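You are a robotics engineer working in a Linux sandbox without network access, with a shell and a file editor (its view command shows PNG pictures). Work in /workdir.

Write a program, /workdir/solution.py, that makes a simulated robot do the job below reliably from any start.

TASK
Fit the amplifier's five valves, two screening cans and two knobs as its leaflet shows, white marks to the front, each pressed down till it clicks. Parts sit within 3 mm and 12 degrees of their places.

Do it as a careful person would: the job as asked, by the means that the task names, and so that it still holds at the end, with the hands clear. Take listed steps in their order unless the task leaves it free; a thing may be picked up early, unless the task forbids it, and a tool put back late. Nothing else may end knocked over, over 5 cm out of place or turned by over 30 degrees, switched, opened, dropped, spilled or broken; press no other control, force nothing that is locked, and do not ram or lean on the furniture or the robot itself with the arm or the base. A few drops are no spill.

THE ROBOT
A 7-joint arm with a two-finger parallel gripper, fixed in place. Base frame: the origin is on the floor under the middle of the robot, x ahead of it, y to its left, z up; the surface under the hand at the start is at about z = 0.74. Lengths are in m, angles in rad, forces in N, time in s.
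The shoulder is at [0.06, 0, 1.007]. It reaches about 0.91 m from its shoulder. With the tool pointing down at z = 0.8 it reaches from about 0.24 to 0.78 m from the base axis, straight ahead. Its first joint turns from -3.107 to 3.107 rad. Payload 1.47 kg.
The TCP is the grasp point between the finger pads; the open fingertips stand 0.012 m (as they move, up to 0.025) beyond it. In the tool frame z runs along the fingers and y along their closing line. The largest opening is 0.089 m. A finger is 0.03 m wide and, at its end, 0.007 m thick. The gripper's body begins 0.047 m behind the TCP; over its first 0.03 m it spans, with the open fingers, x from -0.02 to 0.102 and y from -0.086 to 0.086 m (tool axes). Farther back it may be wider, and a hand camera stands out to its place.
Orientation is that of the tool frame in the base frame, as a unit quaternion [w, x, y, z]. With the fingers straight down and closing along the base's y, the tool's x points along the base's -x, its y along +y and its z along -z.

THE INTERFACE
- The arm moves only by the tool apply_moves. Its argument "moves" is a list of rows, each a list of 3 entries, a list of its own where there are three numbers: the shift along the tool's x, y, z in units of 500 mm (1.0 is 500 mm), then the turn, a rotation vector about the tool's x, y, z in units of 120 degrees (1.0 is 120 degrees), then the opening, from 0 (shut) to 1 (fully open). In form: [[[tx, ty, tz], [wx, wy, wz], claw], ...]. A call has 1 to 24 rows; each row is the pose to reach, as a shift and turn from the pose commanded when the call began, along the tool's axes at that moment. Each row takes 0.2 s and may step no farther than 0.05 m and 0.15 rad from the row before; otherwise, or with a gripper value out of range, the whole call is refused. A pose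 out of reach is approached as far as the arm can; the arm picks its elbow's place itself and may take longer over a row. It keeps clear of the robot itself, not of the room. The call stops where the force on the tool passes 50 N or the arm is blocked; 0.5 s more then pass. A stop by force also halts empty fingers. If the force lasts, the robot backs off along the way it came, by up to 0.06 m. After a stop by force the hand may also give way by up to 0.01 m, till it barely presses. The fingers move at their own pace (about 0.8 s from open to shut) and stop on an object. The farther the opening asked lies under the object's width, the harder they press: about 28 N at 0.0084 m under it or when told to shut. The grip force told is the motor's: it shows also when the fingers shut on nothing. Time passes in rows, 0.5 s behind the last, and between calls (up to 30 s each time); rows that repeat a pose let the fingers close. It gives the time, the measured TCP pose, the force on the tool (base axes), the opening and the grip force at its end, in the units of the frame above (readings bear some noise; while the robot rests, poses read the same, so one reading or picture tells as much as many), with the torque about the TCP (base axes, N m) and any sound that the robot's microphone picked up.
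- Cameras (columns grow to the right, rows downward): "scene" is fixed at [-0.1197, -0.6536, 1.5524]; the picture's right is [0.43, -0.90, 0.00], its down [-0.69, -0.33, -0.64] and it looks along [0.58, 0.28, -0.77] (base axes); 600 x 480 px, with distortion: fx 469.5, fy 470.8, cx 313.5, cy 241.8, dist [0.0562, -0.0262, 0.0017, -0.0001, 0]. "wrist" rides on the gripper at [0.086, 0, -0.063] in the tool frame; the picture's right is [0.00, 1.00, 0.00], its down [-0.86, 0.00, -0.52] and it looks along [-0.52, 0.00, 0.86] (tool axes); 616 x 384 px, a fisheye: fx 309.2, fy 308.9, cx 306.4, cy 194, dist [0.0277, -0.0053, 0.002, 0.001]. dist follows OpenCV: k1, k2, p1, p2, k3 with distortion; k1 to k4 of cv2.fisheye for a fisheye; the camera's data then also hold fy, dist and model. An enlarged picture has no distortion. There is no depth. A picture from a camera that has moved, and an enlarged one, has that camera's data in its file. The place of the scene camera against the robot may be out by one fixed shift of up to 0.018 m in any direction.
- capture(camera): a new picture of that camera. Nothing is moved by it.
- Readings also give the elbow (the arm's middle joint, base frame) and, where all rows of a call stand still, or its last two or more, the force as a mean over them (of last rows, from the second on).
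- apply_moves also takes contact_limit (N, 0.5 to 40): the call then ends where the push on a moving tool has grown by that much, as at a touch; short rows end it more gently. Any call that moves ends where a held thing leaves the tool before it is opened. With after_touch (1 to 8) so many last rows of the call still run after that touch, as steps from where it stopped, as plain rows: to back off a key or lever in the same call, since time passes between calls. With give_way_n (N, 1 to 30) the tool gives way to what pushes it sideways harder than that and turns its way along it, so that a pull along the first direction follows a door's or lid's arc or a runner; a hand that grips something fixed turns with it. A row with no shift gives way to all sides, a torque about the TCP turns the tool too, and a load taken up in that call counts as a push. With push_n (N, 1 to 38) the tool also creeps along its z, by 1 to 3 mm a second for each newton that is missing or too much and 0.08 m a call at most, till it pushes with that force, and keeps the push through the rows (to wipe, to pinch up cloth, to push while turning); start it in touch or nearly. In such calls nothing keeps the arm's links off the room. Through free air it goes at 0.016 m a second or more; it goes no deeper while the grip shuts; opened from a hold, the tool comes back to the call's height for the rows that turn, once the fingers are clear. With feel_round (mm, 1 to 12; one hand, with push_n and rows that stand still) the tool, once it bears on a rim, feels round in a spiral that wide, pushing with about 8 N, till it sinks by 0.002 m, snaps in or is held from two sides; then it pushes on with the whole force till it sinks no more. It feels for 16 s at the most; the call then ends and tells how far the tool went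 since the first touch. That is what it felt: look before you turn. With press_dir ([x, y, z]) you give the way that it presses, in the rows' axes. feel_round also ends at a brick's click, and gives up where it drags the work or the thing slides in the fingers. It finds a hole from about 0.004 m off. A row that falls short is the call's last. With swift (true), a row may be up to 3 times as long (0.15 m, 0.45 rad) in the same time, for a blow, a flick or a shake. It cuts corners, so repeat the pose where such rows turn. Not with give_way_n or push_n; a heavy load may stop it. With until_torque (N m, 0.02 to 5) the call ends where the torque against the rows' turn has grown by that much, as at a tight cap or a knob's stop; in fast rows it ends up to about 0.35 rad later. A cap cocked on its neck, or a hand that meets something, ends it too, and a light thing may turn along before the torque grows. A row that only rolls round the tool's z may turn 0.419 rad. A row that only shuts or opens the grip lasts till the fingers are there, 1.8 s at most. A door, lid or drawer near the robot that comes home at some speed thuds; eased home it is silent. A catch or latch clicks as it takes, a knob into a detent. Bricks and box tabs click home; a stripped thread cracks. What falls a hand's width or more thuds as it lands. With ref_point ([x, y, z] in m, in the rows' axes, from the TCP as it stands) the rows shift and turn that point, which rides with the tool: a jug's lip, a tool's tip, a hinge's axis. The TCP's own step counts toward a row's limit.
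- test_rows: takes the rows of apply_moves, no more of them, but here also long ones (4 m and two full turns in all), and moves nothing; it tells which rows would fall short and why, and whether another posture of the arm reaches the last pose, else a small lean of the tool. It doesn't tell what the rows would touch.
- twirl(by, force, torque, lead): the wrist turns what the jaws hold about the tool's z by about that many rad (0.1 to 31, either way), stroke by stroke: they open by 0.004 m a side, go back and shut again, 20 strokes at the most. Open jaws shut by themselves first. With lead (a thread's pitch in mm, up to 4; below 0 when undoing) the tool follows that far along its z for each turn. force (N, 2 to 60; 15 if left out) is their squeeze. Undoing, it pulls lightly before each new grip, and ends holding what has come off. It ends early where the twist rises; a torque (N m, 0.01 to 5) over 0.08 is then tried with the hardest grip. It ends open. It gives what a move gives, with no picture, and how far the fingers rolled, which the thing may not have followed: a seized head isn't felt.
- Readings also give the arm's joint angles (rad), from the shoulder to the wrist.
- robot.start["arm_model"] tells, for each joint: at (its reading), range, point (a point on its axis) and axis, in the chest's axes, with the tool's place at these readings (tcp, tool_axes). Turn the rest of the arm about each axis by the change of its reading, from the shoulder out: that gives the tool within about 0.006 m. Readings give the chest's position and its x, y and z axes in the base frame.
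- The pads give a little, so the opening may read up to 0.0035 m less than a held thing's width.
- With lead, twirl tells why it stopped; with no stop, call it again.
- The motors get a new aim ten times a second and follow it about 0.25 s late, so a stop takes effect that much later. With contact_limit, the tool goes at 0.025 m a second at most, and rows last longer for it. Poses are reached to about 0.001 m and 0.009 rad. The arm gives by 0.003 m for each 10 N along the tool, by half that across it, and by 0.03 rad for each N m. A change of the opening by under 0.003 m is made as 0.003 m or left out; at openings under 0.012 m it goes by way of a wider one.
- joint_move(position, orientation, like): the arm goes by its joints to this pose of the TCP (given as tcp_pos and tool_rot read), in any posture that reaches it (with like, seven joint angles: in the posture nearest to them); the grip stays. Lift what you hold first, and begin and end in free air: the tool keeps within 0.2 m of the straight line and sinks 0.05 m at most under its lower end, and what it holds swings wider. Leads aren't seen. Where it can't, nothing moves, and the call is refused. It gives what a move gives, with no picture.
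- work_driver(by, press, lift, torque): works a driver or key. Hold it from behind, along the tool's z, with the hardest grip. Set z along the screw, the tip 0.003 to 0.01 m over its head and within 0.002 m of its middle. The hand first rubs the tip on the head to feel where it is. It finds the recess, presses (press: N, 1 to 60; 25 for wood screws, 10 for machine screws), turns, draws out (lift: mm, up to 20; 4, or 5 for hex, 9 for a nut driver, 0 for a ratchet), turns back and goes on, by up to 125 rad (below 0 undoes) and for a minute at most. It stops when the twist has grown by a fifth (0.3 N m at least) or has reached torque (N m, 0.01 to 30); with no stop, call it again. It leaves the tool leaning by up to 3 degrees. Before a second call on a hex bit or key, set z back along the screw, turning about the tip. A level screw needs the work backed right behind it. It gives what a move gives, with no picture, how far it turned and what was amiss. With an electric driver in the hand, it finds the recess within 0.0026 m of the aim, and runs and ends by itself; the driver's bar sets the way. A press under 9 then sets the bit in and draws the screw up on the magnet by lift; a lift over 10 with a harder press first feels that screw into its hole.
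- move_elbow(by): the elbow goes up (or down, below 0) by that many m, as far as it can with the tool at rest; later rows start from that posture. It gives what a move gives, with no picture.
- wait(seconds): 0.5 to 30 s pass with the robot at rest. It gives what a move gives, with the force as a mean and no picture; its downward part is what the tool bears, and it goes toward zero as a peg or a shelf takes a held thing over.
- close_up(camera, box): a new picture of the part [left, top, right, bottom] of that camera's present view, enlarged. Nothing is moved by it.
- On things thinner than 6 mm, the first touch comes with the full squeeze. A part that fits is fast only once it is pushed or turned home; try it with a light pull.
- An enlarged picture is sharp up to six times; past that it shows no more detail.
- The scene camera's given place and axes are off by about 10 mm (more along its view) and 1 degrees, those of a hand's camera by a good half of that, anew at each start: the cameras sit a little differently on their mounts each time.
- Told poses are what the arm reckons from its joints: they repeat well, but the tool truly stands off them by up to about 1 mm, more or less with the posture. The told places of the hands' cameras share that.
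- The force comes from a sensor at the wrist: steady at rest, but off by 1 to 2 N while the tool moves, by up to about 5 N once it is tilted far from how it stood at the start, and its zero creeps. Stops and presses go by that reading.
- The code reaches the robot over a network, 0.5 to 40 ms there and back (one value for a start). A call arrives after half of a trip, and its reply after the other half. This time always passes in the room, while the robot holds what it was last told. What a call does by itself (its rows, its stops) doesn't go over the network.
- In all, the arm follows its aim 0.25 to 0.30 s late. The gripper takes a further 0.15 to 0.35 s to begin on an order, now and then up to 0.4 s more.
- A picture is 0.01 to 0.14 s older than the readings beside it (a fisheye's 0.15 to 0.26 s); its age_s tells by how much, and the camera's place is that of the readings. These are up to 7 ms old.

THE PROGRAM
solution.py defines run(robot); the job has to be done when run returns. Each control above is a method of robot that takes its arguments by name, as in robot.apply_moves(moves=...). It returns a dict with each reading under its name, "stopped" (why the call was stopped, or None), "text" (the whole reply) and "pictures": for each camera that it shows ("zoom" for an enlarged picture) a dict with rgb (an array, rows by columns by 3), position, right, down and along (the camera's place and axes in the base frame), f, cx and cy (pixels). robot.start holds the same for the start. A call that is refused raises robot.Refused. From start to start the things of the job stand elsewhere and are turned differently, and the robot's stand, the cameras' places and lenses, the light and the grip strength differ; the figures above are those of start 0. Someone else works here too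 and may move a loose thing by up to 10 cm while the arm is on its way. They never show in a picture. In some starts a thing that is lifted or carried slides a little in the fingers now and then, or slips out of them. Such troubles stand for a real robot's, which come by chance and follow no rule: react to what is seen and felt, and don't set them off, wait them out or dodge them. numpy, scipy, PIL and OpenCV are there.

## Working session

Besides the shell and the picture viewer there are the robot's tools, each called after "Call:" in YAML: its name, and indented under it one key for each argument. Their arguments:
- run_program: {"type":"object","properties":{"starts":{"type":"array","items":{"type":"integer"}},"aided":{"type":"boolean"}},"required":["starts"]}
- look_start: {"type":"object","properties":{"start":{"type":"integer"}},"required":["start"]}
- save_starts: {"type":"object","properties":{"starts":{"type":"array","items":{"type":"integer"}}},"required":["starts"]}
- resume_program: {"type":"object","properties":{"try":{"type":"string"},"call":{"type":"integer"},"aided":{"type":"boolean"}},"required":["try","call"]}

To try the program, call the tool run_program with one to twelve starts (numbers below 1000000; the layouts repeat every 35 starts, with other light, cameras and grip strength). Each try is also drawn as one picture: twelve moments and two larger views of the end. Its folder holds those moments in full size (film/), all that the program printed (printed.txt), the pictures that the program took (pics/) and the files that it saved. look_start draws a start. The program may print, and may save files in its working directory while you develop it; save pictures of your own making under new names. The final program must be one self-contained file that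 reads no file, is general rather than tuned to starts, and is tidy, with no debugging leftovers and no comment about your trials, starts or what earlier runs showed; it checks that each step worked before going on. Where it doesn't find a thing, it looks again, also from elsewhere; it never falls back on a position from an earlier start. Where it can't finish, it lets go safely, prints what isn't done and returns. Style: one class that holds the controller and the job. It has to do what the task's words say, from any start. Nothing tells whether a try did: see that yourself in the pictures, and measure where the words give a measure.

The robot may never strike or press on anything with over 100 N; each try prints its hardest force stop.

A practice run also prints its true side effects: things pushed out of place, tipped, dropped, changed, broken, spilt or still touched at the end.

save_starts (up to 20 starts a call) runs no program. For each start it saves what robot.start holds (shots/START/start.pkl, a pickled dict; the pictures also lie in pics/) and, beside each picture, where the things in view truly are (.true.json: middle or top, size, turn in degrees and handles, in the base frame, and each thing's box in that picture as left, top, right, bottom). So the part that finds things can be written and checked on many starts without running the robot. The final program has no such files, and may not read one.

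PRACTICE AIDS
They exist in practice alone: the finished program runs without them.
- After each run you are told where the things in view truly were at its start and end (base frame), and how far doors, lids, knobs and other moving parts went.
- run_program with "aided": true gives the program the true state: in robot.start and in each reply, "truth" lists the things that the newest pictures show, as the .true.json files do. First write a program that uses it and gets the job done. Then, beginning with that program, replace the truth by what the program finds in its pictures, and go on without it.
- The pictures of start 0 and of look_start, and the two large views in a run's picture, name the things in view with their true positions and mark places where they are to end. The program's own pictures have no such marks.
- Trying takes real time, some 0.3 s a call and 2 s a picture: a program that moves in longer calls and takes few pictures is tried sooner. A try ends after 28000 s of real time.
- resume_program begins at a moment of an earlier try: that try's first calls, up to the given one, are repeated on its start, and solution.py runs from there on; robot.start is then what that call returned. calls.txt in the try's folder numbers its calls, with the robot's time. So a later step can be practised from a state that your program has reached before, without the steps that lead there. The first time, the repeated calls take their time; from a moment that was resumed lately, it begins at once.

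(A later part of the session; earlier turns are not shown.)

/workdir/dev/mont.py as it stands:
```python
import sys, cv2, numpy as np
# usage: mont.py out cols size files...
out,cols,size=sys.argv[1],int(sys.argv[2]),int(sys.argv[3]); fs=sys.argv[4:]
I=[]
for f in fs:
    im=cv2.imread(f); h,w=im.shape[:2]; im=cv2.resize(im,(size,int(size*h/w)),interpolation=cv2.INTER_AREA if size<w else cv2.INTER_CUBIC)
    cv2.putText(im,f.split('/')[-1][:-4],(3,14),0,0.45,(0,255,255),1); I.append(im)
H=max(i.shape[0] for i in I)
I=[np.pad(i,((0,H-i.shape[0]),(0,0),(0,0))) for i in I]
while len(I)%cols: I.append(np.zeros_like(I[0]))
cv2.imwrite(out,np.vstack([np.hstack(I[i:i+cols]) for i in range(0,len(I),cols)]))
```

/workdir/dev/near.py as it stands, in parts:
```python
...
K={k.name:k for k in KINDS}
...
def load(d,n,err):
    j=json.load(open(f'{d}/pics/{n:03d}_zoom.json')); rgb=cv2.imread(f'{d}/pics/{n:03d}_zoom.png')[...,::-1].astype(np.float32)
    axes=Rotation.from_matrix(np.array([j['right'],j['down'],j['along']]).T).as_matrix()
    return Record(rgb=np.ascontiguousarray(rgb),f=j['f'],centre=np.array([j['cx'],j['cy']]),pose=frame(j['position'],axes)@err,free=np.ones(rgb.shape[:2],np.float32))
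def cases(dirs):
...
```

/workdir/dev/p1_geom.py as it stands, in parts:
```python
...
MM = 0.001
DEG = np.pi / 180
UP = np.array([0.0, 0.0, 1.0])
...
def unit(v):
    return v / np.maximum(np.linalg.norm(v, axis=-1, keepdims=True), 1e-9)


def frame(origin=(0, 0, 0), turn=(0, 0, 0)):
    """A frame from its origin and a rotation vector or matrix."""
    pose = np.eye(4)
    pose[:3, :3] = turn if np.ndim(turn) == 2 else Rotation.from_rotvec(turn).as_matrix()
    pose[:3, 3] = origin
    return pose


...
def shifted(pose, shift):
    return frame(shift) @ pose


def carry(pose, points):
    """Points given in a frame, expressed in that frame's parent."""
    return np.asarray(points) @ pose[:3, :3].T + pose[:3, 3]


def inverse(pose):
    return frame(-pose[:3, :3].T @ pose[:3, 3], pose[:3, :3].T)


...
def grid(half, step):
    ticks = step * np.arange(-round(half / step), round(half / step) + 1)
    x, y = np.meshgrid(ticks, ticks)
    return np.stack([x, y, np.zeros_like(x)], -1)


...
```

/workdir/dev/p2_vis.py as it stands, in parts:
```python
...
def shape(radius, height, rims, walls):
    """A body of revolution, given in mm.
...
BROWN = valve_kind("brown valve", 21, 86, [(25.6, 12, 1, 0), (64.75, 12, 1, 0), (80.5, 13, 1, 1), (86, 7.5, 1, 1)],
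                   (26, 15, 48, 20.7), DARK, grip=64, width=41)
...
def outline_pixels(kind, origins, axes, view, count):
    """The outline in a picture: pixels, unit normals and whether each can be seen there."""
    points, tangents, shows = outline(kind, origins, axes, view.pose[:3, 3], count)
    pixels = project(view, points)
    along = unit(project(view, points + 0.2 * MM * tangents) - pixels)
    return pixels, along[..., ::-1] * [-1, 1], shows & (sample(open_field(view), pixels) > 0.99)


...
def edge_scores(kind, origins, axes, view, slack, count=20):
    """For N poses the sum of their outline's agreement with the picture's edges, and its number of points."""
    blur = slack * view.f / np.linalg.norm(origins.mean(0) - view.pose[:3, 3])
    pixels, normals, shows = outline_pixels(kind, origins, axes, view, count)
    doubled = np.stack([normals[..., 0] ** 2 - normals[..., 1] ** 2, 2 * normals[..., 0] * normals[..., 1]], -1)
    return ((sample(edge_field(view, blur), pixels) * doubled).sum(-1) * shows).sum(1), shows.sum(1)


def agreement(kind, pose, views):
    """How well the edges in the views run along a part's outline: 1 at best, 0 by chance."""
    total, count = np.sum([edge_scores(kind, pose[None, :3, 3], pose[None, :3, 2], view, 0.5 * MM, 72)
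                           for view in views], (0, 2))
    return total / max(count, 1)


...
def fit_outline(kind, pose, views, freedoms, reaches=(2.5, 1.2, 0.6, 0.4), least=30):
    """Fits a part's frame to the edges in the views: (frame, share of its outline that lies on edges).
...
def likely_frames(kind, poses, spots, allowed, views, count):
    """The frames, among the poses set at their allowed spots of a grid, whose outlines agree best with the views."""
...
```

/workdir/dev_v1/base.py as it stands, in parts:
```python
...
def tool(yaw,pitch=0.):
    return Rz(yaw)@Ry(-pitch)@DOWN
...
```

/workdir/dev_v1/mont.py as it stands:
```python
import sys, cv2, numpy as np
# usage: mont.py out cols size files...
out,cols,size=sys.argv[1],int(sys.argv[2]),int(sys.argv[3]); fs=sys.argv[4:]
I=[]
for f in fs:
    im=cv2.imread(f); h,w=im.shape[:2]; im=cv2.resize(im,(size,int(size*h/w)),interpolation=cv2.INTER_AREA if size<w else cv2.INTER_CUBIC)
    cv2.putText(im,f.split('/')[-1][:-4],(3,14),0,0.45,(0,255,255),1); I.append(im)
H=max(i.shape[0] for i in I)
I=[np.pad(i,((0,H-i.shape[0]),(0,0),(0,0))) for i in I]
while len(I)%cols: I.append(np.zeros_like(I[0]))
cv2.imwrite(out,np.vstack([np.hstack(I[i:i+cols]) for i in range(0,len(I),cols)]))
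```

View /workdir/runs/032_start66/film.png

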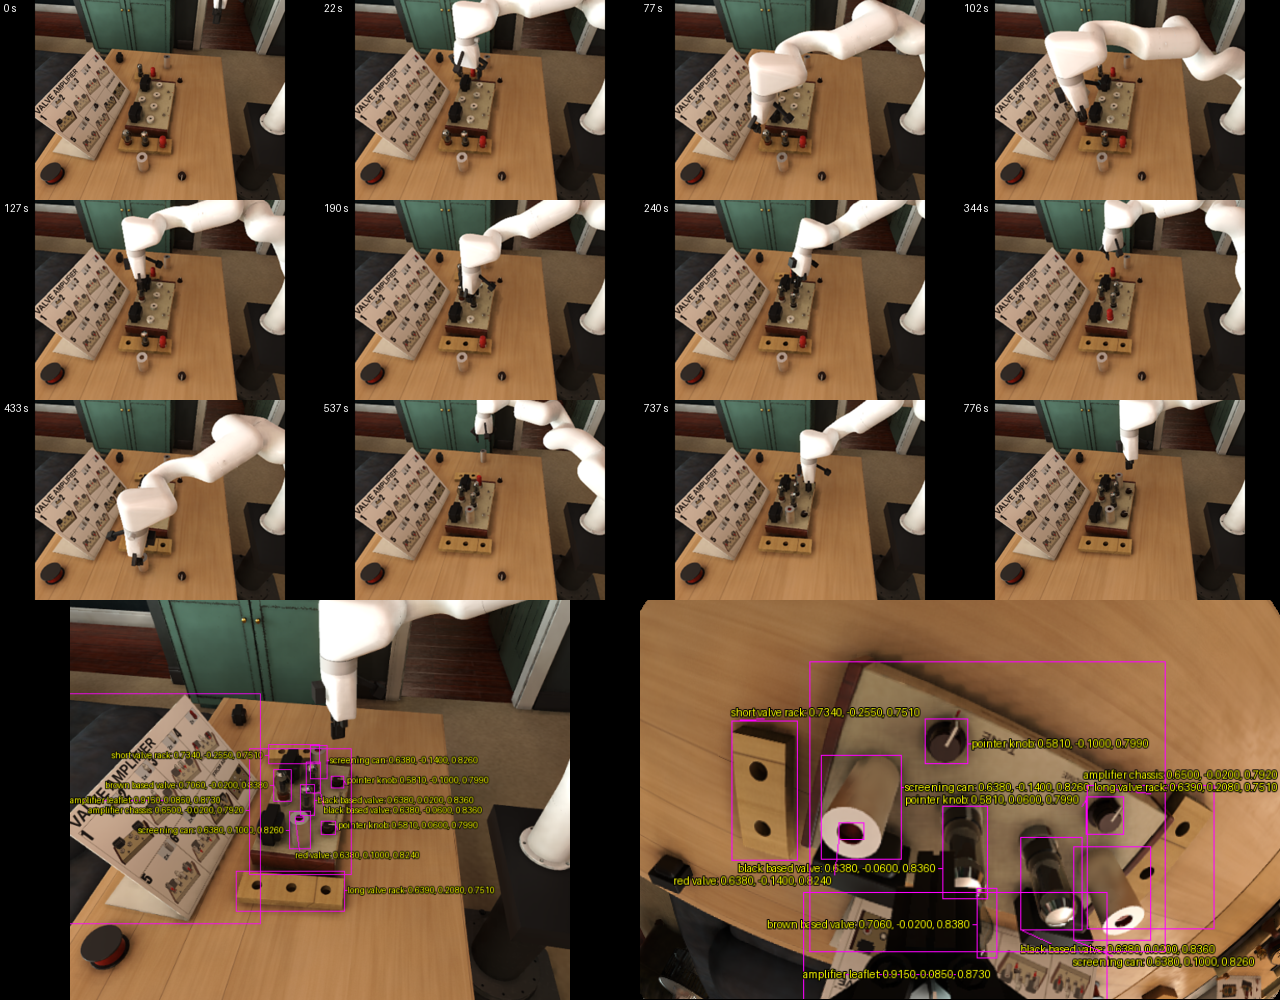

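View /workdir/view/a.png

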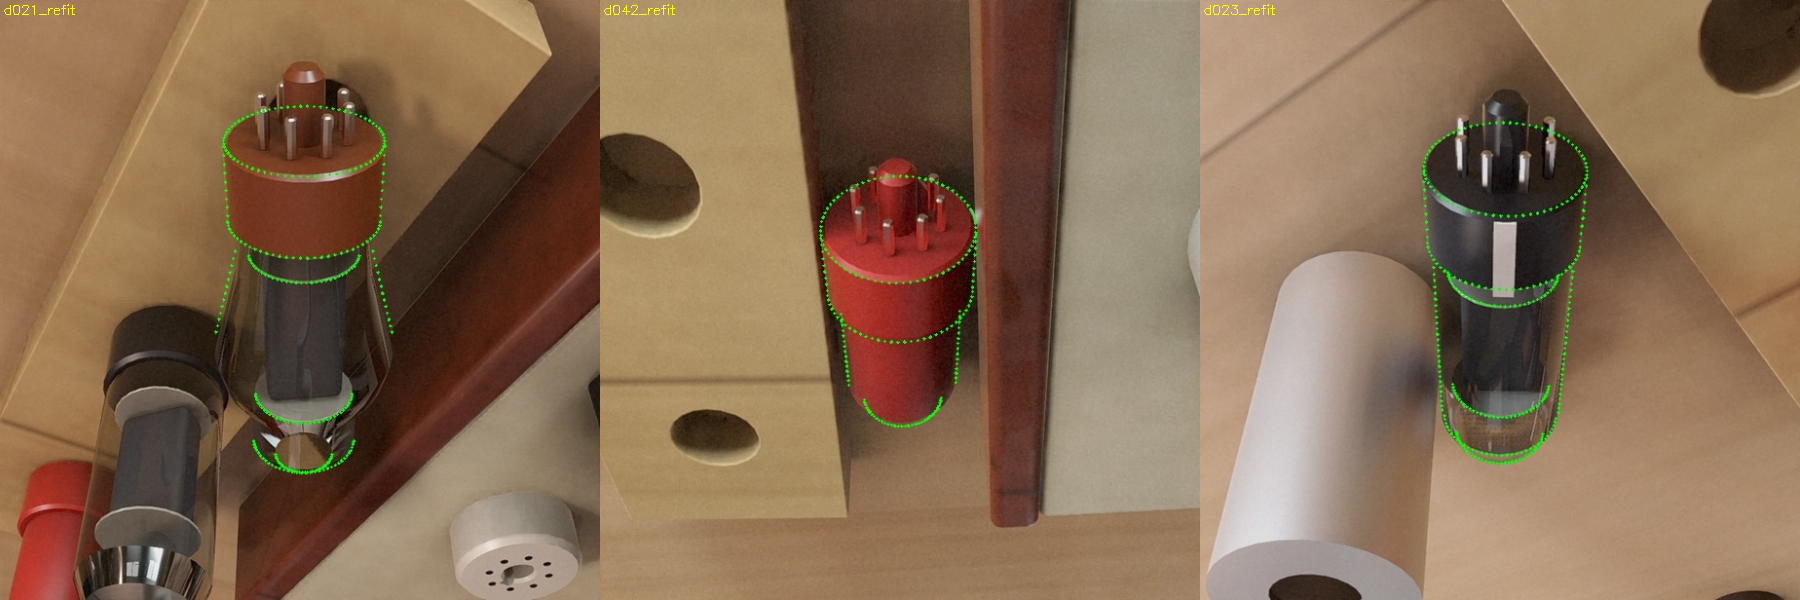

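```bash
cd /workdir && python dev/mont.py view/a.png 4 450 runs/032_start67/d01[1234]_held.jpg runs/032_start64/d035_held.jpg runs/032_start67/d038_held.jpg runs/032_start60/d011_held.jpg runs/032_start60/d054_held.jpg; grep -n -A14 'FIT black' runs/032_start67/log.txt | head -20; grep -n -B3 -A12 'SETBACK' runs/032_start60/log.txt
```

```text
26:142s c86 === FIT black valve [ 12. -40.   0.]
27-154s c93 refit black valve 0.8235 [[469.5 160.9 763.1] [ 0.  -0.1 -0. ]] d9 0.0627
28-154s c93 plan True [[ 0.  0. 70.] [178.5  23.5   0. ]] [[537.9 -29.2 802.3] [  -0.   -0. -180.]] [ 0. -0.  0.]
29-162s c96 refit black valve 0.9198 [[ 0.1  0.5 -0.7] [-0.  -0.1  0. ]] d10 0.0521
30-177s c109 held True 0.9634 [[-0.4  0.1 -0.1] [-0.  0. -0.]] d11 0.0290
31-184s c113 held False 0.7666 [[-11.8  -3.4  -6.7] [-5.8 20.9 -0. ]] d12 0.0290
32-184s c113 goal pins 0.0186 [[ 12. -40.   0.] [0. 0. 0.]]
33-191s c119 held False 0.9540 [[11.   2.4 12.6] [  5.5 -18.6  -1.5]] d13 0.0290
34-191s c119 goal pins 0.0139 [[ 12. -40.   0.] [0. 0. 0.]]
35-197s c125 held False 0.9530 [[-0.1  0.1 -0.1] [-0.   0.1  0.4]] d14 0.0290
36-197s c125 goal pins 0.0006 [[ 12. -40.   0.] [0. 0. 0.]]
37-201s c128 hop (0, 0, 0) 0.0030 [[-0.2  0.2  3. ] [ 0.1 -0.  -0. ]]
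38-201s c129 held False 0.9370 [[-0.  -0.4 -0.1] [-0.  -0.  -0.4]] d15 0.0290
39-201s c129 off [[-0.2 -0.1  3. ] [ 0.1 -0.  -0.4]]
40-207s c136 REPLY snap None [[542.2 -28.2 873.2] [  25.  -176.5    0.7]] 0.0290 [-4.6  0.3 26.1]
--
42:212s c141 === FIT black valve [12. 40.  0.]
43-223s c148 refit black valve 0.6967 [[ 571.6 -304.1  762.2] [-0.  0.  0.]] d16 0.0521
44-223s c148 plan True [[ 0.  0. 70.] [166.3  68.9   0. ]] [[ 537.9 -109.2  802.3] [  -0.   -0. -180.]] [-0. -0.  0.]
45-232s c151 refit black valve 0.9137 [[-0.2 -0.1 -0.1] [ 0. -0.  0.]] d17 0.0521
102-624s c399 scan s45 2 57.2046
103-639s c406 refit screening can 0.7934 [[ 326.  -147.9  761. ] [ 10.1  89.7 -10. ]] d46 0.0623
104-639s c406 part screening can [235.  87. -41.] tilt 90 0.7934 False
105:639s c406 SETBACK the screening can was not where it had been
106-639s c406 === FIT screening can [ 12. 120. -16.]
107-650s c414 refit screening can 0.8749 [[ 326.  -148.2  760.6] [ 9.9 89.6 -9.9]] d47 0.0623
108-650s c414 plan False [[-10.8   0.   54.9] [142.8  -0.  109.6]] [[ 380.1 -269.8  740.3] [  -0.    -0.  -104.9]] [0. 0. 0.]
109-658s c418 refit screening can 0.9087 [[-0.4 -0.2 -0.2] [ 0.  -0.1  0. ]] d48 0.0623
110-674s c431 held True 0.9222 [[0.5 0.9 0.7] [-0.1 -0.3  0. ]] d49 0.0400
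111-685s c435 held False 0.9276 [[-1.7 -0.7  0.2] [0.1 8.  0. ]] d50 0.0400
112-709s c451 refit screening can 0.8871 [[ 380.6 -269.1  740. ] [   0.     0.  -104.9]] d51 0.0623
113-709s c451 plan True [[ 0.  0. 68.] [180.   0.   0.]] [[ 588.  -189.5  786.3] [  -0.    -0.  -149.9]] [ 0. -0.  0.]
114-724s c455 refit screening can 0.9453 [[-0.1 -0.1  0.2] [0. 0. 0.]] d52 0.0623
115-740s c468 held True 0.9276 [[ 0.1 -0.4  0. ] [ 0.  -0.1  0. ]] d53 0.0403
116-746s c472 held False 0.9538 [[  0.9  -1.  -19.2] [-0.5 -0.1  0. ]] d54 0.0400
117-746s c472 landmark  0.8147 [[-0.4 -0.5 -0. ] [0. 0. 0.]] d55 0.0400
```

View /workdir/view/a.png

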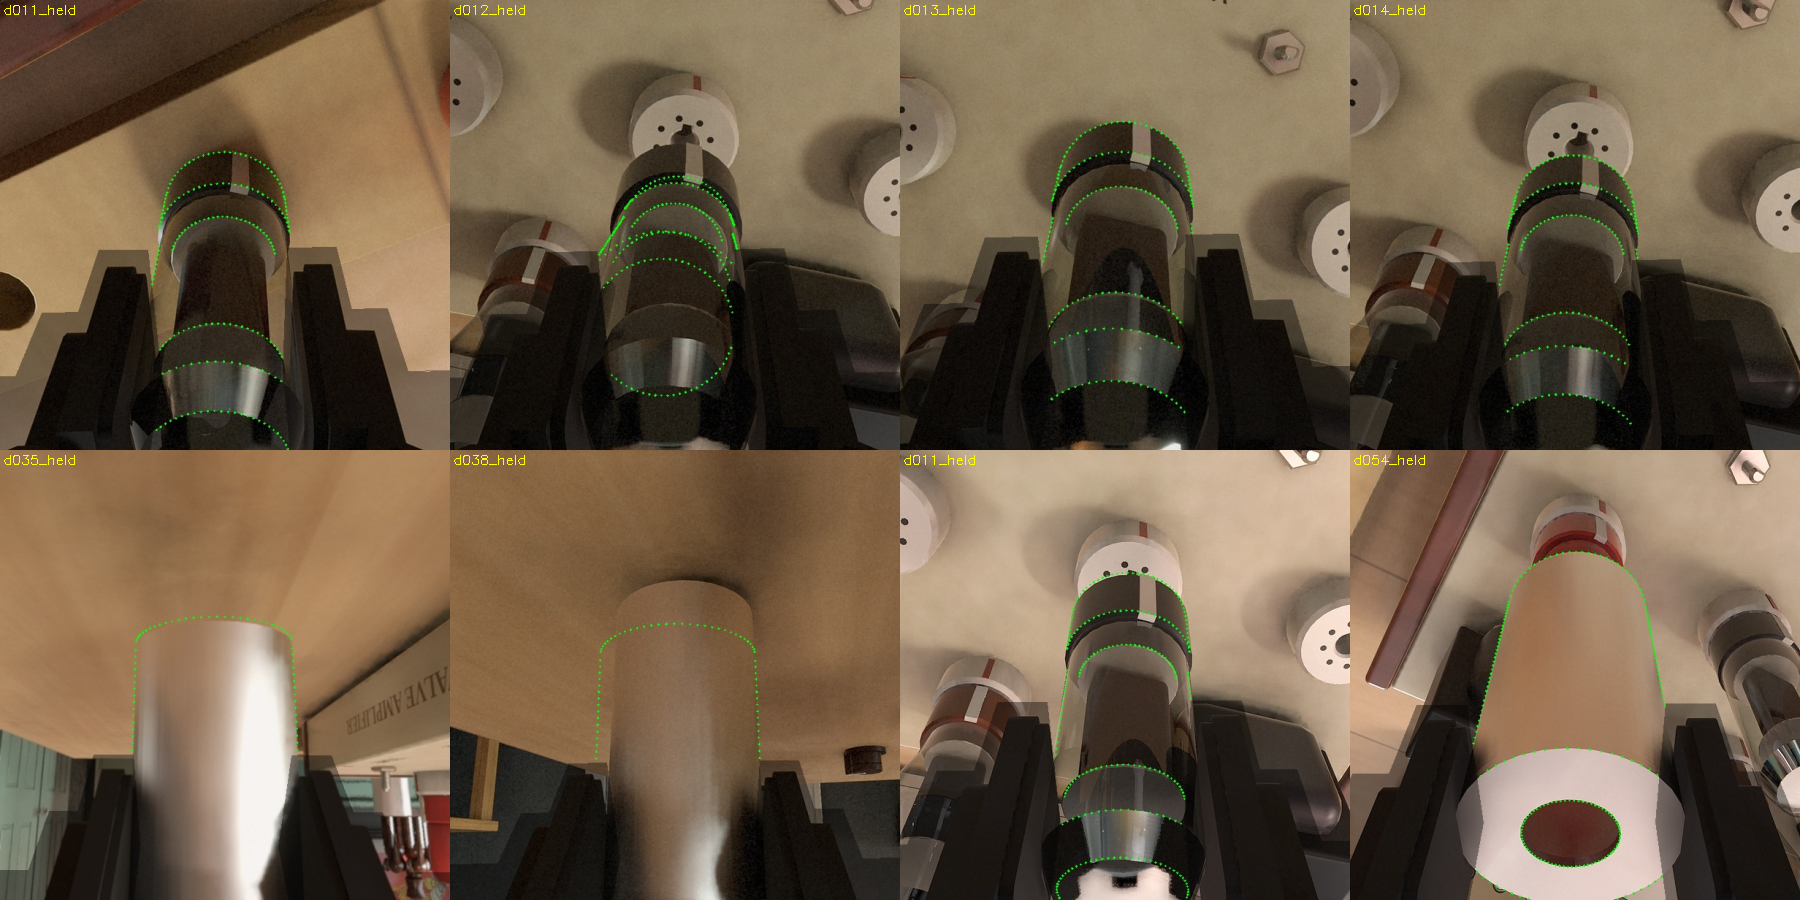

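```bash
cd /workdir && cat dev/near.py | head -40; ls runs/*/d*.pkl | wc -l; grep -h 'held False' runs/0[12]*/log.txt runs/03*/log.txt | wc -l; cat dev/t14.py | head -40
```

```text
import sys,re,glob,json,os; sys.path.insert(0,'/workdir')
from solution import *
K={k.name:k for k in KINDS}
def parse(t):
    v=[float(x) for x in re.findall(r'-?\d+\.\d*',t)]
    return frame(np.array(v[:3])*MM,np.array(v[3:6])*DEG)
def load(d,n,err):
    j=json.load(open(f'{d}/pics/{n:03d}_zoom.json')); rgb=cv2.imread(f'{d}/pics/{n:03d}_zoom.png')[...,::-1].astype(np.float32)
    axes=Rotation.from_matrix(np.array([j['right'],j['down'],j['along']]).T).as_matrix()
    return Record(rgb=np.ascontiguousarray(rgb),f=j['f'],centre=np.array([j['cx'],j['cy']]),pose=frame(j['position'],axes)@err,free=np.ones(rgb.shape[:2],np.float32))
def cases(dirs):
    for d in dirs:
        if not os.path.exists(d+'/log.txt'): continue
        nums=sorted(int(os.path.basename(f)[:-9]) for f in glob.glob(d+'/pics/*_zoom.png'))
        last=None
        times=[float(l.split()[1]) for l in open(d+'/calls.txt') if 'close_up' in l]
        if len(times)!=len(nums): print('mismatch',d,len(times),len(nums)); continue
        for l in open(d+'/log.txt'):
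            w=l.split()
            if w[2]=='chassis': chassis=parse(l.split('chassis')[1]); err=parse(l.split('cam')[1])
            m=re.match(r'\S+ c(\d+) refit (.*?) (\d\.\d+) (\[\[.*\]\]) d(\d+)',l)
            if m:
                pose=parse(m.group(4)); c=int(m.group(1))
                if pose[2,3]<0.6: continue
                if last is not None and c-last<=4: last=c; continue
                last=c
                t=float(w[0][:-1]); ns=[n for n,u in zip(nums,times) if u<t+0.6][-2:]
                if len(ns)<2: continue
                yield Record(d=d,tag=f'{os.path.basename(d)} d{m.group(5)}',kind=K[m.group(2)],share=float(m.group(3)),pose=pose,chassis=chassis,views=lambda d=d,ns=ns,err=err:[load(d,n,err) for n in ns])
def agree(kind,pose,views,slack=0.5*MM):
    s,c=np.sum([edge_scores(kind,pose[None,:3,3],pose[None,:3,2],v,slack,72) for v in views],0)
    return float(s[0]/max(c[0],1))
if __name__=='__main__':
    rows=[]
    for c in cases(sys.argv[1:]):
        v=c.views(); pose,share=fit_resting(c.kind,c.pose,v,2.5*MM)
        rows.append((c.kind.name,c.share,share,agree(c.kind,pose,v),c.tag,round(np.arccos(np.clip(pose[2,2],-1,1))/DEG),pose[:3,3]))
    pickle.dump(rows,open('/tmp/rows.pkl','wb'))
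    for r in sorted(rows,key=lambda r:r[:2]):
        if 0.4<r[1]<0.66: print('%-14s %.2f %.2f  %.2f %s T%d'%r[:6],(r[6]*1e3).round())
1851
1178
import sys; sys.path.insert(0,'/workdir/dev')
from near import *
s=pickle.load(open('shots/0/start.pkl','rb'))
A=AmplifierFitter(Record(start=s)); A.debug=lambda *a:None
cs={c.tag:c for c in cases(glob.glob('runs/029*'))}
def setup(c):
    f=sorted(glob.glob(c.d+'/s[0-9]*.pkl'))[-1]; d=pickle.load(open(f,'rb'))
    A.chassis,A.table,A.racks=d['chassis'],d['table'],d['racks']
    part=Record(kind=c.kind,pose=c.pose,fallen=c.pose[2,2]<0.999,seat=None); A.parts=[part]; return part
def draw(name,view,kind,pose):
    im=np.ascontiguousarray(255*(view.rgb/255)**0.7,np.float32)
    px,n,s=outline_pixels(kind,pose[None,:3,3],pose[None,:3,2],view,72)
    for p in px[0][s[0]]: cv2.circle(im,(int(p[0]*16),int(p[1]*16)),16,(0,255,0),-1,cv2.LINE_AA,4)
    cv2.imwrite(f'/tmp/{name}.jpg',im[...,::-1].astype(np.uint8))
n=0
for good,bad in [('029_start27 d33','029_start27 d35'),('029_start27 d33','029_start27 d36'),('029_start25 d20','029_start25 d25'),('029_start31 d62','029_start31 d62')]:
    part=setup(cs[good]); A.recognise(part,cs[good].views()); true=part.pose
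    v=cs[bad].views(); mid=middle_of(part)
    pose,share=fit_resting(KNOB,true,v,4*MM)
    spot=np.array([[*mid[:2],A.table]])
    print(bad,share,agreement(KNOB,pose,v),has_tint(KNOB,shifted(true,-spot[0]),spot,v),[sample(tints(w),project(w,carry(true,KNOB.probes)))[:,0] for w in v])
    for w in v: draw(f'q{n}',w,KNOB,pose); n+=1
T=lambda p:round(np.arccos(np.clip(p[2,2],-1,1))/DEG)
for good,bad in [('029_start27 d33','029_start27 d35'),('029_start25 d20','029_start25 d25')]:
    part=setup(cs[good]); A.recognise(part,cs[good].views()); true=part.pose; print('true',middle_of(part)*1e3,heading(true[:3,2])/DEG)
    part=setup(cs[bad]); v=cs[bad].views(); A.parts=[]
    print(middle_of(part)*1e3)
    for o in A.fallen(KNOB,middle_of(part),v,0.036,0.003): print('  ',T(o.pose),middle_of(o)*1e3,round(heading(o.pose[:3,2])/DEG),o.share,agreement(KNOB,o.pose,v))
    print([ (s/(c+15)).round(2) for s,c in [np.sum([edge_scores(KNOB,true[None,:3,3],true[None,:3,2],w,0.00135) for w in v],0)]])
    spots=grid(0.036,0.003)+[*middle_of(part)[:2],A.table]; poses=stances(KNOB,102)
    for p in likely_frames(KNOB,poses,spots,np.ones((36,25,25),bool),v,4): print('   cand',carry(p,[0,0,0.0095])*1e3,round(heading(p[:3,2])/DEG),[ (s/(c+15)).round(2) for s,c in [np.sum([edge_scores(KNOB,p[None,:3,3],p[None,:3,2],w,0.00135) for w in v],0)]])
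```

```bash
cd /workdir && cat > dev/t16.py <<'E'
import sys; sys.path.insert(0,'/workdir/dev')
from near import *
import time
def loadp(f):
    d=pickle.load(open(f,'rb')); v=Record(**d['view'],rgb=cv2.imdecode(d['rgb'],1).astype(np.float32))
    return d,v,K[d['kind']]
def draw(name,view,kind,poses):
    im=np.ascontiguousarray(255*(view.rgb/255)**0.7,np.float32)
    for pose,col in zip(poses,[(0,255,0),(255,0,255),(0,200,255)]):
        px,n,s=outline_pixels(kind,pose[None,:3,3],pose[None,:3,2],view,72)
        for p in px[0][s[0]]: cv2.circle(im,(int(p[0]*16),int(p[1]*16)),20,col,-1,cv2.LINE_AA,4)
    cv2.imwrite(f'/tmp/{name}.jpg',im[...,::-1].astype(np.uint8))
def fitter(kind,view,pose):
    closing=view.tool[:3,1]; sideways=unit(np.cross(closing,UP))
    def fit(guess, aside, across, down, pivot):
        shifts = MM * np.array([aside * sideways, across * closing, down * UP])
        turns = DEG * np.array([pivot * closing, 0.5 * np.cross(closing, pose[:3, 2])])
        return fit_outline(kind, guess, [view], np.block([[shifts, 0 * shifts], [0 * turns, turns]]))
    return fit,closing,sideways
if __name__=='__main__':
  out=[]
  for f in sorted(glob.glob('runs/*/d*.pkl')):
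    d,v,kind=loadp(f)
    if d['resting'] or 'prior' not in d: continue
    pose=d['prior']; fit,closing,sideways=fitter(kind,v,pose)
    p0,s0=fit(pose,0.3,1,0.3,0.3); a0=agreement(kind,p0,[v]); c=[]
    if s0<0.88:
        ih=inverse(v.tool)@pose
        poses=[v.tool@frame(turn=(0,pivot*DEG,0))@ih for pivot in range(-24,25,3)]
        spots=grid(22*MM,MM)@[sideways,UP,closing]-8*MM*UP
        g=likely_frames(kind,poses,spots,[abs(spots@sideways)<14*MM]*len(poses),[v],5)
        g2=[shifted(pose,-k*MM*UP) for k in range(0,28,3)]
        for tag,gs in (('L',g),('D',g2)):
            for k,q in enumerate(gs):
                p,s=fit(q,2,1,2,2); c.append((tag+str(k),p,s,agreement(kind,p,[v])))
    out.append(dict(f=f,kind=kind.name,prior=pose,tool=v.tool,p0=p0,s0=s0,a0=a0,c=c,old=d['fitted']))
  pickle.dump(out,open('/tmp/t16.pkl','wb')); print(len(out),sum(bool(o['c']) for o in out))
E
time python dev/t16.py
```

```text
1165 368
real	5m35.150s
user	5m30.543s
sys	0m5.095s
```

```bash
cd /workdir && cat > dev/t17.py <<'E'
from t16 import *
out=pickle.load(open('/tmp/t16.pkl','rb'))
def desc(o,p):
    mid=lambda q:carry(q,inverse(o['prior'])[:3,:3]@(o['tool'][:3,3]-o['prior'][:3,3]))
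    d=mid(p)-mid(o['prior']); cl=o['tool'][:3,1]; sw=unit(np.cross(cl,UP))
    piv=Rotation.from_matrix(p[:3,:3]@o['prior'][:3,:3].T).as_rotvec()@cl/DEG
    return np.array([d@sw*1e3,d[2]*1e3,piv])
def best(o,pen=0.004):
    c=[(t,p,s,a,(s+a)/2-pen*abs(desc(o,p)[2])-0.004*abs(desc(o,p)[0])-0.01*max(desc(o,p)[1],0)) for t,p,s,a in o['c']]
    return max(c,key=lambda x:x[4])
if __name__=='__main__':
  for o in out:
    if not o['c']: continue
    t,p,s,a,m=best(o); m0=(o['s0']+o['a0'])/2
    dn=desc(o,p); do=desc(o,o['old']); d0=desc(o,o['p0'])
    if m>m0+0.03 and np.abs(dn-d0).max()>1.5 or np.abs(do-d0).max()>1.5:
        print(o['f'][5:-4].replace('_start','_'),o['kind'][:5],'s0 %.2f a0 %.2f | %s s %.2f a %.2f gain %.2f'%(o['s0'],o['a0'],t,s,a,m-m0),dn.round(),'' if np.abs(dn-do).max()<2 else 'OLD %s'%do.round())
E
python dev/t17.py
```

```text
015_1/d004 black s0 0.49 a0 0.31 | L0 s 0.95 a 0.78 gain 0.41 [-8. -1. -4.] 
015_1/d010 red v s0 0.39 a0 0.31 | L0 s 0.96 a 0.78 gain 0.51 [ 0. -6.  2.] 
015_1/d022 scree s0 0.36 a0 0.42 | D1 s 0.82 a 0.86 gain 0.43 [-0.  0. -3.] 
015_1/d031 scree s0 0.70 a0 0.84 | L0 s 0.80 a 0.88 gain 0.06 [ 0. -3.  1.] 
015_1/d038 knob s0 0.47 a0 0.63 | D1 s 0.95 a 0.73 gain 0.29 [ 1. -3. -2.] 
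015_3/d004 black s0 0.41 a0 0.35 | D2 s 0.96 a 0.80 gain 0.50 [-1. -2. -0.] OLD [-3.  1. -1.]
015_3/d008 red v s0 0.44 a0 0.47 | D1 s 0.95 a 0.76 gain 0.39 [-2.  0. -1.] 
016_9/d027 scree s0 0.29 a0 0.24 | D1 s 0.94 a 0.86 gain 0.62 [-2.  0.  0.] 
016_9/d032 scree s0 0.34 a0 0.37 | D1 s 0.96 a 0.91 gain 0.57 [-2.  0.  0.] 
017_0/d005 brown s0 0.75 a0 0.59 | L0 s 0.88 a 0.72 gain 0.06 [11. -7.  7.] OLD [ 0.  0. -0.]
017_0/d029 scree s0 0.41 a0 0.23 | L0 s 0.98 a 0.92 gain 0.62 [ 2.  0. -0.] 
017_21/d005 brown s0 0.79 a0 0.56 | L4 s 0.86 a 0.63 gain 0.04 [-2.  1. -2.] 
017_21/d019 red v s0 0.44 a0 0.30 | L1 s 0.93 a 0.80 gain 0.48 [-3. -2. -1.] 
017_21/d029 scree s0 0.55 a0 0.49 | D1 s 0.97 a 0.89 gain 0.41 [-0. -3.  0.] 
017_21/d045 knob s0 0.40 a0 -0.06 | D1 s 0.94 a 0.75 gain 0.67 [ 0. -2.  2.] 
017_26/d004 brown s0 0.65 a0 0.60 | L1 s 0.89 a 0.78 gain 0.15 [10. -7.  6.] 
017_30/d036 scree s0 0.47 a0 0.55 | L0 s 0.90 a 0.91 gain 0.36 [ 1.  3. -0.] 
024_7/d035 scree s0 0.36 a0 0.38 | D1 s 0.92 a 0.89 gain 0.52 [-2.  0. -0.] 
024_7/d041 knob s0 0.61 a0 0.65 | D0 s 0.91 a 0.71 gain 0.16 [-2.  1. -0.] 
025_10/d004 brown s0 0.75 a0 0.60 | D0 s 0.81 a 0.63 gain 0.04 [ 0. -1. -1.] 
025_10/d014 black s0 0.63 a0 0.31 | L2 s 0.92 a 0.77 gain 0.34 [0. 2. 3.] 
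025_10/d026 scree s0 0.46 a0 0.24 | L0 s 0.97 a 0.85 gain 0.55 [ 2.  0. -0.] 
025_10/d032 scree s0 0.64 a0 0.45 | L0 s 0.95 a 0.87 gain 0.36 [ 0.  1. -1.] 
025_10/d041 knob s0 0.46 a0 0.24 | L0 s 0.89 a 0.69 gain 0.43 [ 2.  0. -0.] 
025_12/d037 scree s0 0.64 a0 0.80 | D0 s 0.96 a 0.96 gain 0.22 [-1.  1. -3.] 
025_12/d043 knob s0 0.54 a0 0.71 | D0 s 0.95 a 0.75 gain 0.21 [ 1. -2. -0.] 
025_14/d009 black s0 0.49 a0 0.33 | D2 s 0.97 a 0.80 gain 0.47 [-1. -2. -1.] OLD [-4.  1. -2.]
025_15/d008 black s0 0.43 a0 0.32 | D0 s 0.96 a 0.80 gain 0.49 [2. 1. 1.] 
025_15/d021 red v s0 0.35 a0 0.25 | D1 s 0.96 a 0.75 gain 0.53 [-4. -2. -2.] 
025_15/d030 scree s0 0.82 a0 0.83 | D0 s 0.91 a 0.84 gain 0.02 [-2.  1. -1.] 
025_16/d004 brown s0 0.56 a0 0.32 | L2 s 0.85 a 0.68 gain 0.29 [ 1. -1.  8.] 
025_4/d037 scree s0 0.43 a0 0.24 | L0 s 0.91 a 0.86 gain 0.53 [-1.  0. -5.] 
025_8/d008 black s0 0.60 a0 0.23 | L4 s 0.78 a 0.63 gain 0.22 [  6. -14.  11.] 
027_14/d010 brown s0 0.36 a0 0.15 | L2 s 0.66 a 0.47 gain 0.09 [ 0. 14. 21.] 
027_14/d027 black s0 0.53 a0 0.31 | L0 s 0.93 a 0.75 gain 0.39 [  1. -10.   6.] 
027_14/d087 scree s0 0.27 a0 0.47 | D2 s 0.93 a 0.89 gain 0.53 [-1. -3.  0.] 
028_14/d016 black s0 0.48 a0 0.32 | D2 s 0.93 a 0.76 gain 0.44 [ 0. -7. -0.] 
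028_14/d068 knob s0 0.36 a0 0.06 | L0 s 0.90 a 0.65 gain 0.54 [1. 2. 0.] 
028_17/d048 scree s0 0.61 a0 0.62 | L0 s 0.96 a 0.91 gain 0.26 [-2.  5.  1.] 
028_18/d033 scree s0 0.29 a0 0.39 | L0 s 0.94 a 0.92 gain 0.55 [1. 2. 4.] 
028_19/d011 black s0 0.48 a0 0.32 | L4 s 0.95 a 0.82 gain 0.43 [-9. -0. -4.] 
028_19/d032 scree s0 0.40 a0 0.52 | L0 s 0.98 a 0.89 gain 0.45 [-2.  1. -0.] 
028_19/d038 scree s0 0.49 a0 0.46 | D2 s 0.92 a 0.89 gain 0.42 [-1. -5. -0.] 
028_20/d022 red v s0 0.55 a0 0.28 | L0 s 0.95 a 0.77 gain 0.43 [-2. -2. -1.] 
028_20/d023 red v s0 0.69 a0 0.68 | L0 s 0.80 a 0.64 gain 0.01 [-2.  1. -1.] OLD [ 7. -3.  9.]
028_20/d024 red v s0 0.56 a0 0.39 | L0 s 0.95 a 0.79 gain 0.30 [ -9.   2. -11.] 
028_20/d053 scree s0 0.48 a0 0.38 | D7 s 0.97 a 0.91 gain 0.50 [ -0. -19.   1.] 
028_20/d057 scree s0 0.68 a0 0.72 | D1 s 0.98 a 0.94 gain 0.25 [-0. -0. -2.] 
028_20/d070 knob s0 0.27 a0 0.11 | L0 s 0.69 a 0.74 gain 0.51 [ 4.  1. -1.] 
028_23/d033 scree s0 0.32 a0 0.38 | L1 s 0.93 a 0.89 gain 0.55 [ 0. -0.  2.] 
028_23/d037 scree s0 0.63 a0 0.50 | L0 s 0.94 a 0.84 gain 0.32 [  0. -18.  -2.] 
029_25/d041 knob s0 0.40 a0 0.13 | D1 s 0.93 a 0.68 gain 0.54 [-0. -3. -1.] 
029_27/d039 knob s0 0.54 a0 0.21 | L3 s 0.85 a 0.57 gain 0.27 [-11.   2.  -2.] 
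029_27/d058 knob s0 0.41 a0 0.14 | L4 s 0.52 a 0.32 gain 0.07 [13. -4. -6.] OLD [ 12. -16. -25.]
029_27/d059 knob s0 0.62 a0 0.27 | D1 s 0.62 a 0.36 gain 0.03 [-0. -3. -1.] OLD [-0. -0. -0.]
029_29/d019 knob s0 0.38 a0 0.03 | L1 s 0.51 a 0.23 gain 0.06 [  2.  -9. -24.] 
029_29/d057 knob s0 0.50 a0 0.26 | L0 s 0.92 a 0.63 gain 0.34 [ 2.  1. 11.] 
029_31/d017 knob s0 0.33 a0 0.14 | D0 s 0.52 a 0.18 gain 0.11 [ 0. -1.  1.] OLD [ 10. -23. -25.]
029_31/d042 knob s0 0.78 a0 0.66 | L0 s 0.85 a 0.76 gain 0.07 [ 3. -1.  0.] OLD [ 0. -0. -0.]
029_31/d073 knob s0 0.82 a0 0.54 | L0 s 0.85 a 0.74 gain 0.10 [ 4. -1.  0.] OLD [ 0. -0. -0.]
029_33/d030 knob s0 0.62 a0 0.64 | L0 s 0.80 a 0.68 gain 0.08 [-1.  1.  3.] 
030_27/d017 knob s0 0.41 a0 0.20 | D0 s 0.91 a 0.63 gain 0.45 [-2. -0.  0.] 
030_29/d011 knob s0 0.42 a0 0.39 | D0 s 0.85 a 0.74 gain 0.38 [2. 1. 0.] 
030_29/d018 knob s0 0.78 a0 0.64 | L0 s 0.91 a 0.68 gain 0.07 [0. 1. 2.] 
030_33/d012 knob s0 0.61 a0 0.20 | D0 s 0.83 a 0.68 gain 0.32 [-1.  2.  1.] 
030_34/d039 knob s0 0.51 a0 0.58 | D0 s 0.72 a 0.67 gain 0.13 [-1.  2.  1.] 
031_25/d011 black s0 0.52 a0 0.32 | L0 s 0.91 a 0.75 gain 0.37 [  3. -15.   8.] 
031_25/d022 red v s0 0.30 a0 0.22 | L0 s 0.92 a 0.75 gain 0.55 [-3. -2. -2.] 
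031_25/d054 knob s0 0.79 a0 0.65 | D0 s 0.91 a 0.70 gain 0.07 [ 1. -0.  2.] 
031_31/d007 brown s0 0.70 a0 0.62 | L0 s 0.84 a 0.68 gain 0.07 [ 4. -4.  2.] 
031_31/d052 scree s0 0.39 a0 0.39 | L0 s 0.95 a 0.92 gain 0.52 [-1. -0. -4.] 
031_31/d066 knob s0 0.75 a0 0.65 | D0 s 0.89 a 0.68 gain 0.07 [ 2. -0.  2.] 
031_33/d011 brown s0 0.67 a0 0.50 | L0 s 0.68 a 0.66 gain 0.07 [ 4. -2. -0.] OLD [ 0. -0. -0.]
032_60/d011 black s0 0.51 a0 0.20 | L0 s 0.82 a 0.71 gain 0.36 [  5. -11.   8.] 
032_60/d017 black s0 0.86 a0 0.64 | L1 s 0.97 a 0.79 gain 0.12 [ 1. -3.  1.] 
032_60/d050 scree s0 0.22 a0 0.12 | L0 s 0.93 a 0.87 gain 0.66 [-6.  1. -8.] 
032_60/d054 scree s0 0.59 a0 0.47 | D7 s 0.95 a 0.90 gain 0.40 [ -1. -19.   0.] 
032_60/d062 knob s0 0.42 a0 0.07 | L0 s 0.96 a 0.76 gain 0.62 [-0. -4. -0.] 
032_62/d037 scree s0 0.43 a0 0.51 | D1 s 0.91 a 0.84 gain 0.40 [ 0. -0. -2.] 
032_62/d043 scree s0 0.61 a0 0.63 | D0 s 0.93 a 0.88 gain 0.26 [-0.  1. -2.] 
032_67/d012 black s0 0.65 a0 0.30 | D2 s 0.97 a 0.74 gain 0.36 [-2. -3. -1.] OLD [-14. -12. -22.]
032_67/d013 black s0 0.72 a0 0.48 | L1 s 0.95 a 0.74 gain 0.09 [13.  3. 19.] 
032_67/d034 scree s0 0.45 a0 0.44 | D1 s 0.83 a 0.86 gain 0.38 [-1. -1. -4.] 
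032_67/d038 scree s0 0.29 a0 0.09 | L0 s 0.60 a 0.57 gain 0.34 [ 11. -17.   1.] OLD [ 0.  0. -0.]
032_68/d021 red v s0 0.51 a0 0.36 | D2 s 0.95 a 0.77 gain 0.40 [-3. -1. -1.] 
032_68/d032 scree s0 0.38 a0 0.41 | D1 s 0.97 a 0.89 gain 0.53 [-2. -1.  0.] 
032_68/d038 scree s0 0.38 a0 0.31 | D1 s 0.95 a 0.90 gain 0.57 [-2. -1.  0.] 
```

```bash
cd /workdir && grep -A9 -m1 'FIT brown' runs/017_start26/log.txt | cut -c1-150;  grep -A12 -m1 'FIT brown' runs/017_start0/log.txt | cut -c1-150; cat > /tmp/v.py <<'E'
import sys; sys.path.insert(0,'/workdir/dev')
from t17 import *
n=0
for o in out:
    if any(k in o['f'] for k in ('017_start0/d005','017_start26/d004','032_start67/d038','027_start14/d010','031_start31/d007','031_start33/d011','029_start31/d073','028_start20/d023')):
        d,v,kind=loadp(o['f']); draw(f'w{n}_'+o['f'][5:-4].replace('/','_').replace('start',''),v,kind,[best(o)[1],o['p0']]); n+=1
E
rm -f /tmp/w?_*.jpg; python /tmp/v.py; python dev/mont.py view/a.png 4 480 /tmp/w?_*.jpg
```

```text
60s c35 === FIT brown valve [-56.   0.   0.]
78s c41 refit brown valve 0.6986 [[0.  0.1 0.7] [0.  0.1 0. ]] d1 0.0888
78s c41 plan True [[ 0.  0. 64.] [179.6   0.  -12.6]] [[656.7 280.2 802.6] [  -0.   -0. -180.]]
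94s c56 held True 0.8550 [[-0.3 -0.3  0.1] [ 0.1 -0.3  2.5]] d2 0.0416
98s c60 held False 0.8948 [[ 0.2 -0.5 -0.5] [-0.1  0.2  0.4]] d3 0.0416
98s c60 goal pins 0.0017 [[-54.9   0.    0. ] [0. 0. 0.]]
105s c66 hop (0, 0, 0) 0.0010 [[ 0.  -0.3  1. ] [ 0.1 -0.3  0. ]]
105s c67 held False 0.8944 [[-3.6  0.5 -7.1] [-0.6 -5.8 -0.7]] d4 0.0416
105s c67 off [[-3.6  0.2 -6.1] [-0.5 -6.  -0.7]]
112s c75 REPLY snap None [[657.2 279.6 866.2] [  4.5 170.9   0.2]] 0.0416 [-3.2 -2.4 21.2]
57s c35 === FIT brown valve [-56.   0.   0.]
74s c41 refit brown valve 0.8607 [[ 0.4  0.5 -0.5] [ 0. -0. -0.]] d1 0.0889
74s c41 plan True [[ 0.  0. 64.] [-177.    23.3   12.4]] [[ 521.3 -478.2  801.7] [  0.    0.  134.9]]
77s c44 refit brown valve 0.8472 [[-0.1 -0.1  0.2] [ 0.   0.1 -0. ]] d2 0.0628
93s c57 held True 0.4910 [[-1.3  0.2 -0.1] [ 0.5 -0.1 -0. ]] d3 0.0410
97s c61 held False 0.8211 [[ 0.3 -0.8 -0.4] [-0.1 -0.1 -0.1]] d4 0.0410
97s c61 goal pins 0.0013 [[-55.7  -0.6   0. ] [0. 0. 0.]]
102s c65 hop (0, 0, 0) 0.0007 [[-0.1  0.2  0.7] [-0.1 -0.  -0.1]]
102s c66 held False 0.7470 [[-0.1  0.3  0. ] [0.1 0.  0.5]] d5 0.0410
102s c66 off [[-0.2  0.5  0.7] [0.  0.  0.5]]
108s c74 REPLY snap None [[ 520.6 -478.7  864.9] [ 85.9 148.6  -6.2]] 0.0410 [-2.2  2.7 20.7]
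113s c80 eased 0.8648 [ 1.5 -2.   2. ]  866.4:3/1 866.2:6/1 866.0:8/1 866.0:12/1 866.0:14/2 866.1:16/3 866.0:19/3 864.9:21/3
116s c82 === FIT black valve [ 12. -40.   0.]
```

View /workdir/view/a.png

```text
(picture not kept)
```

```bash
cd /workdir && cat > dev/t18.py <<'E'
from t16 import *
out=pickle.load(open('/tmp/t16.pkl','rb'))
S=[]
for o in out:
    if o['kind']=='brown valve' and o['s0']>0.74 and o['p0'][2,2]>0.99:
        d,v,k=loadp(o['f']); S.append((v,o['p0']))
S=S[::2]; print(len(S))
N=[(v,c.pose) for c in cases(glob.glob('runs/03[12]*')+glob.glob('runs/028*')) if c.kind is BROWN and c.share>0.55 for v in c.views()]; print(len(N))
def sc(w,S):
    k=shape(21,86,[(0,1,0,0)],[w]); t=n=0
    for v,p in S:
        a,b=edge_scores(k,p[None,:3,3],p[None,:3,2],v,0.25*MM,144); t+=a[0]; n+=b[0]
    return t/max(n,1)
for name,T in (('held',S),('near',N)):
  print(name,'old',sc((26,15,48,20.7),T))
  for z0,z1 in ((20,26),(26,32),(32,38),(38,44),(44,50),(50,56),(56,62),(26,48)):
    r=[(sc((z0,a,z1,a+s*(z1-z0)),T),a,s) for a in np.arange(13,22,0.3) for s in (-0.2,0,0.1,0.15,0.2,0.25,0.3,0.35)]
    b=max(r); print(z0,z1,'score %.2f r0 %.1f r1 %.1f'%(b[0],b[1],b[1]+b[2]*(z1-z0)))
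E
time python dev/t18.py
```

```text
42
62
held old 0.011022866086773025
20 26 score 0.76 r0 13.3 r1 14.2
26 32 score 0.78 r0 13.0 r1 15.1
32 38 score 0.88 r0 15.4 r1 16.9
38 44 score 0.92 r0 16.9 r1 18.7
44 50 score 0.94 r0 18.7 r1 20.5
50 56 score 0.98 r0 20.2 r1 22.0
56 62 score 0.66 r0 18.4 r1 19.9
26 48 score 0.84 r0 13.3 r1 19.9
near old 0.12671583807748885
20 26 score 0.68 r0 13.0 r1 11.8
26 32 score 0.68 r0 13.9 r1 15.4
32 38 score 0.68 r0 15.7 r1 16.9
38 44 score 0.83 r0 17.2 r1 18.7
44 50 score 0.88 r0 18.7 r1 20.5
50 56 score 0.85 r0 20.2 r1 22.0
56 62 score 0.83 r0 19.9 r1 18.7
26 48 score 0.70 r0 13.9 r1 19.4
real	1m6.236s
user	1m4.604s
sys	0m1.093s
```

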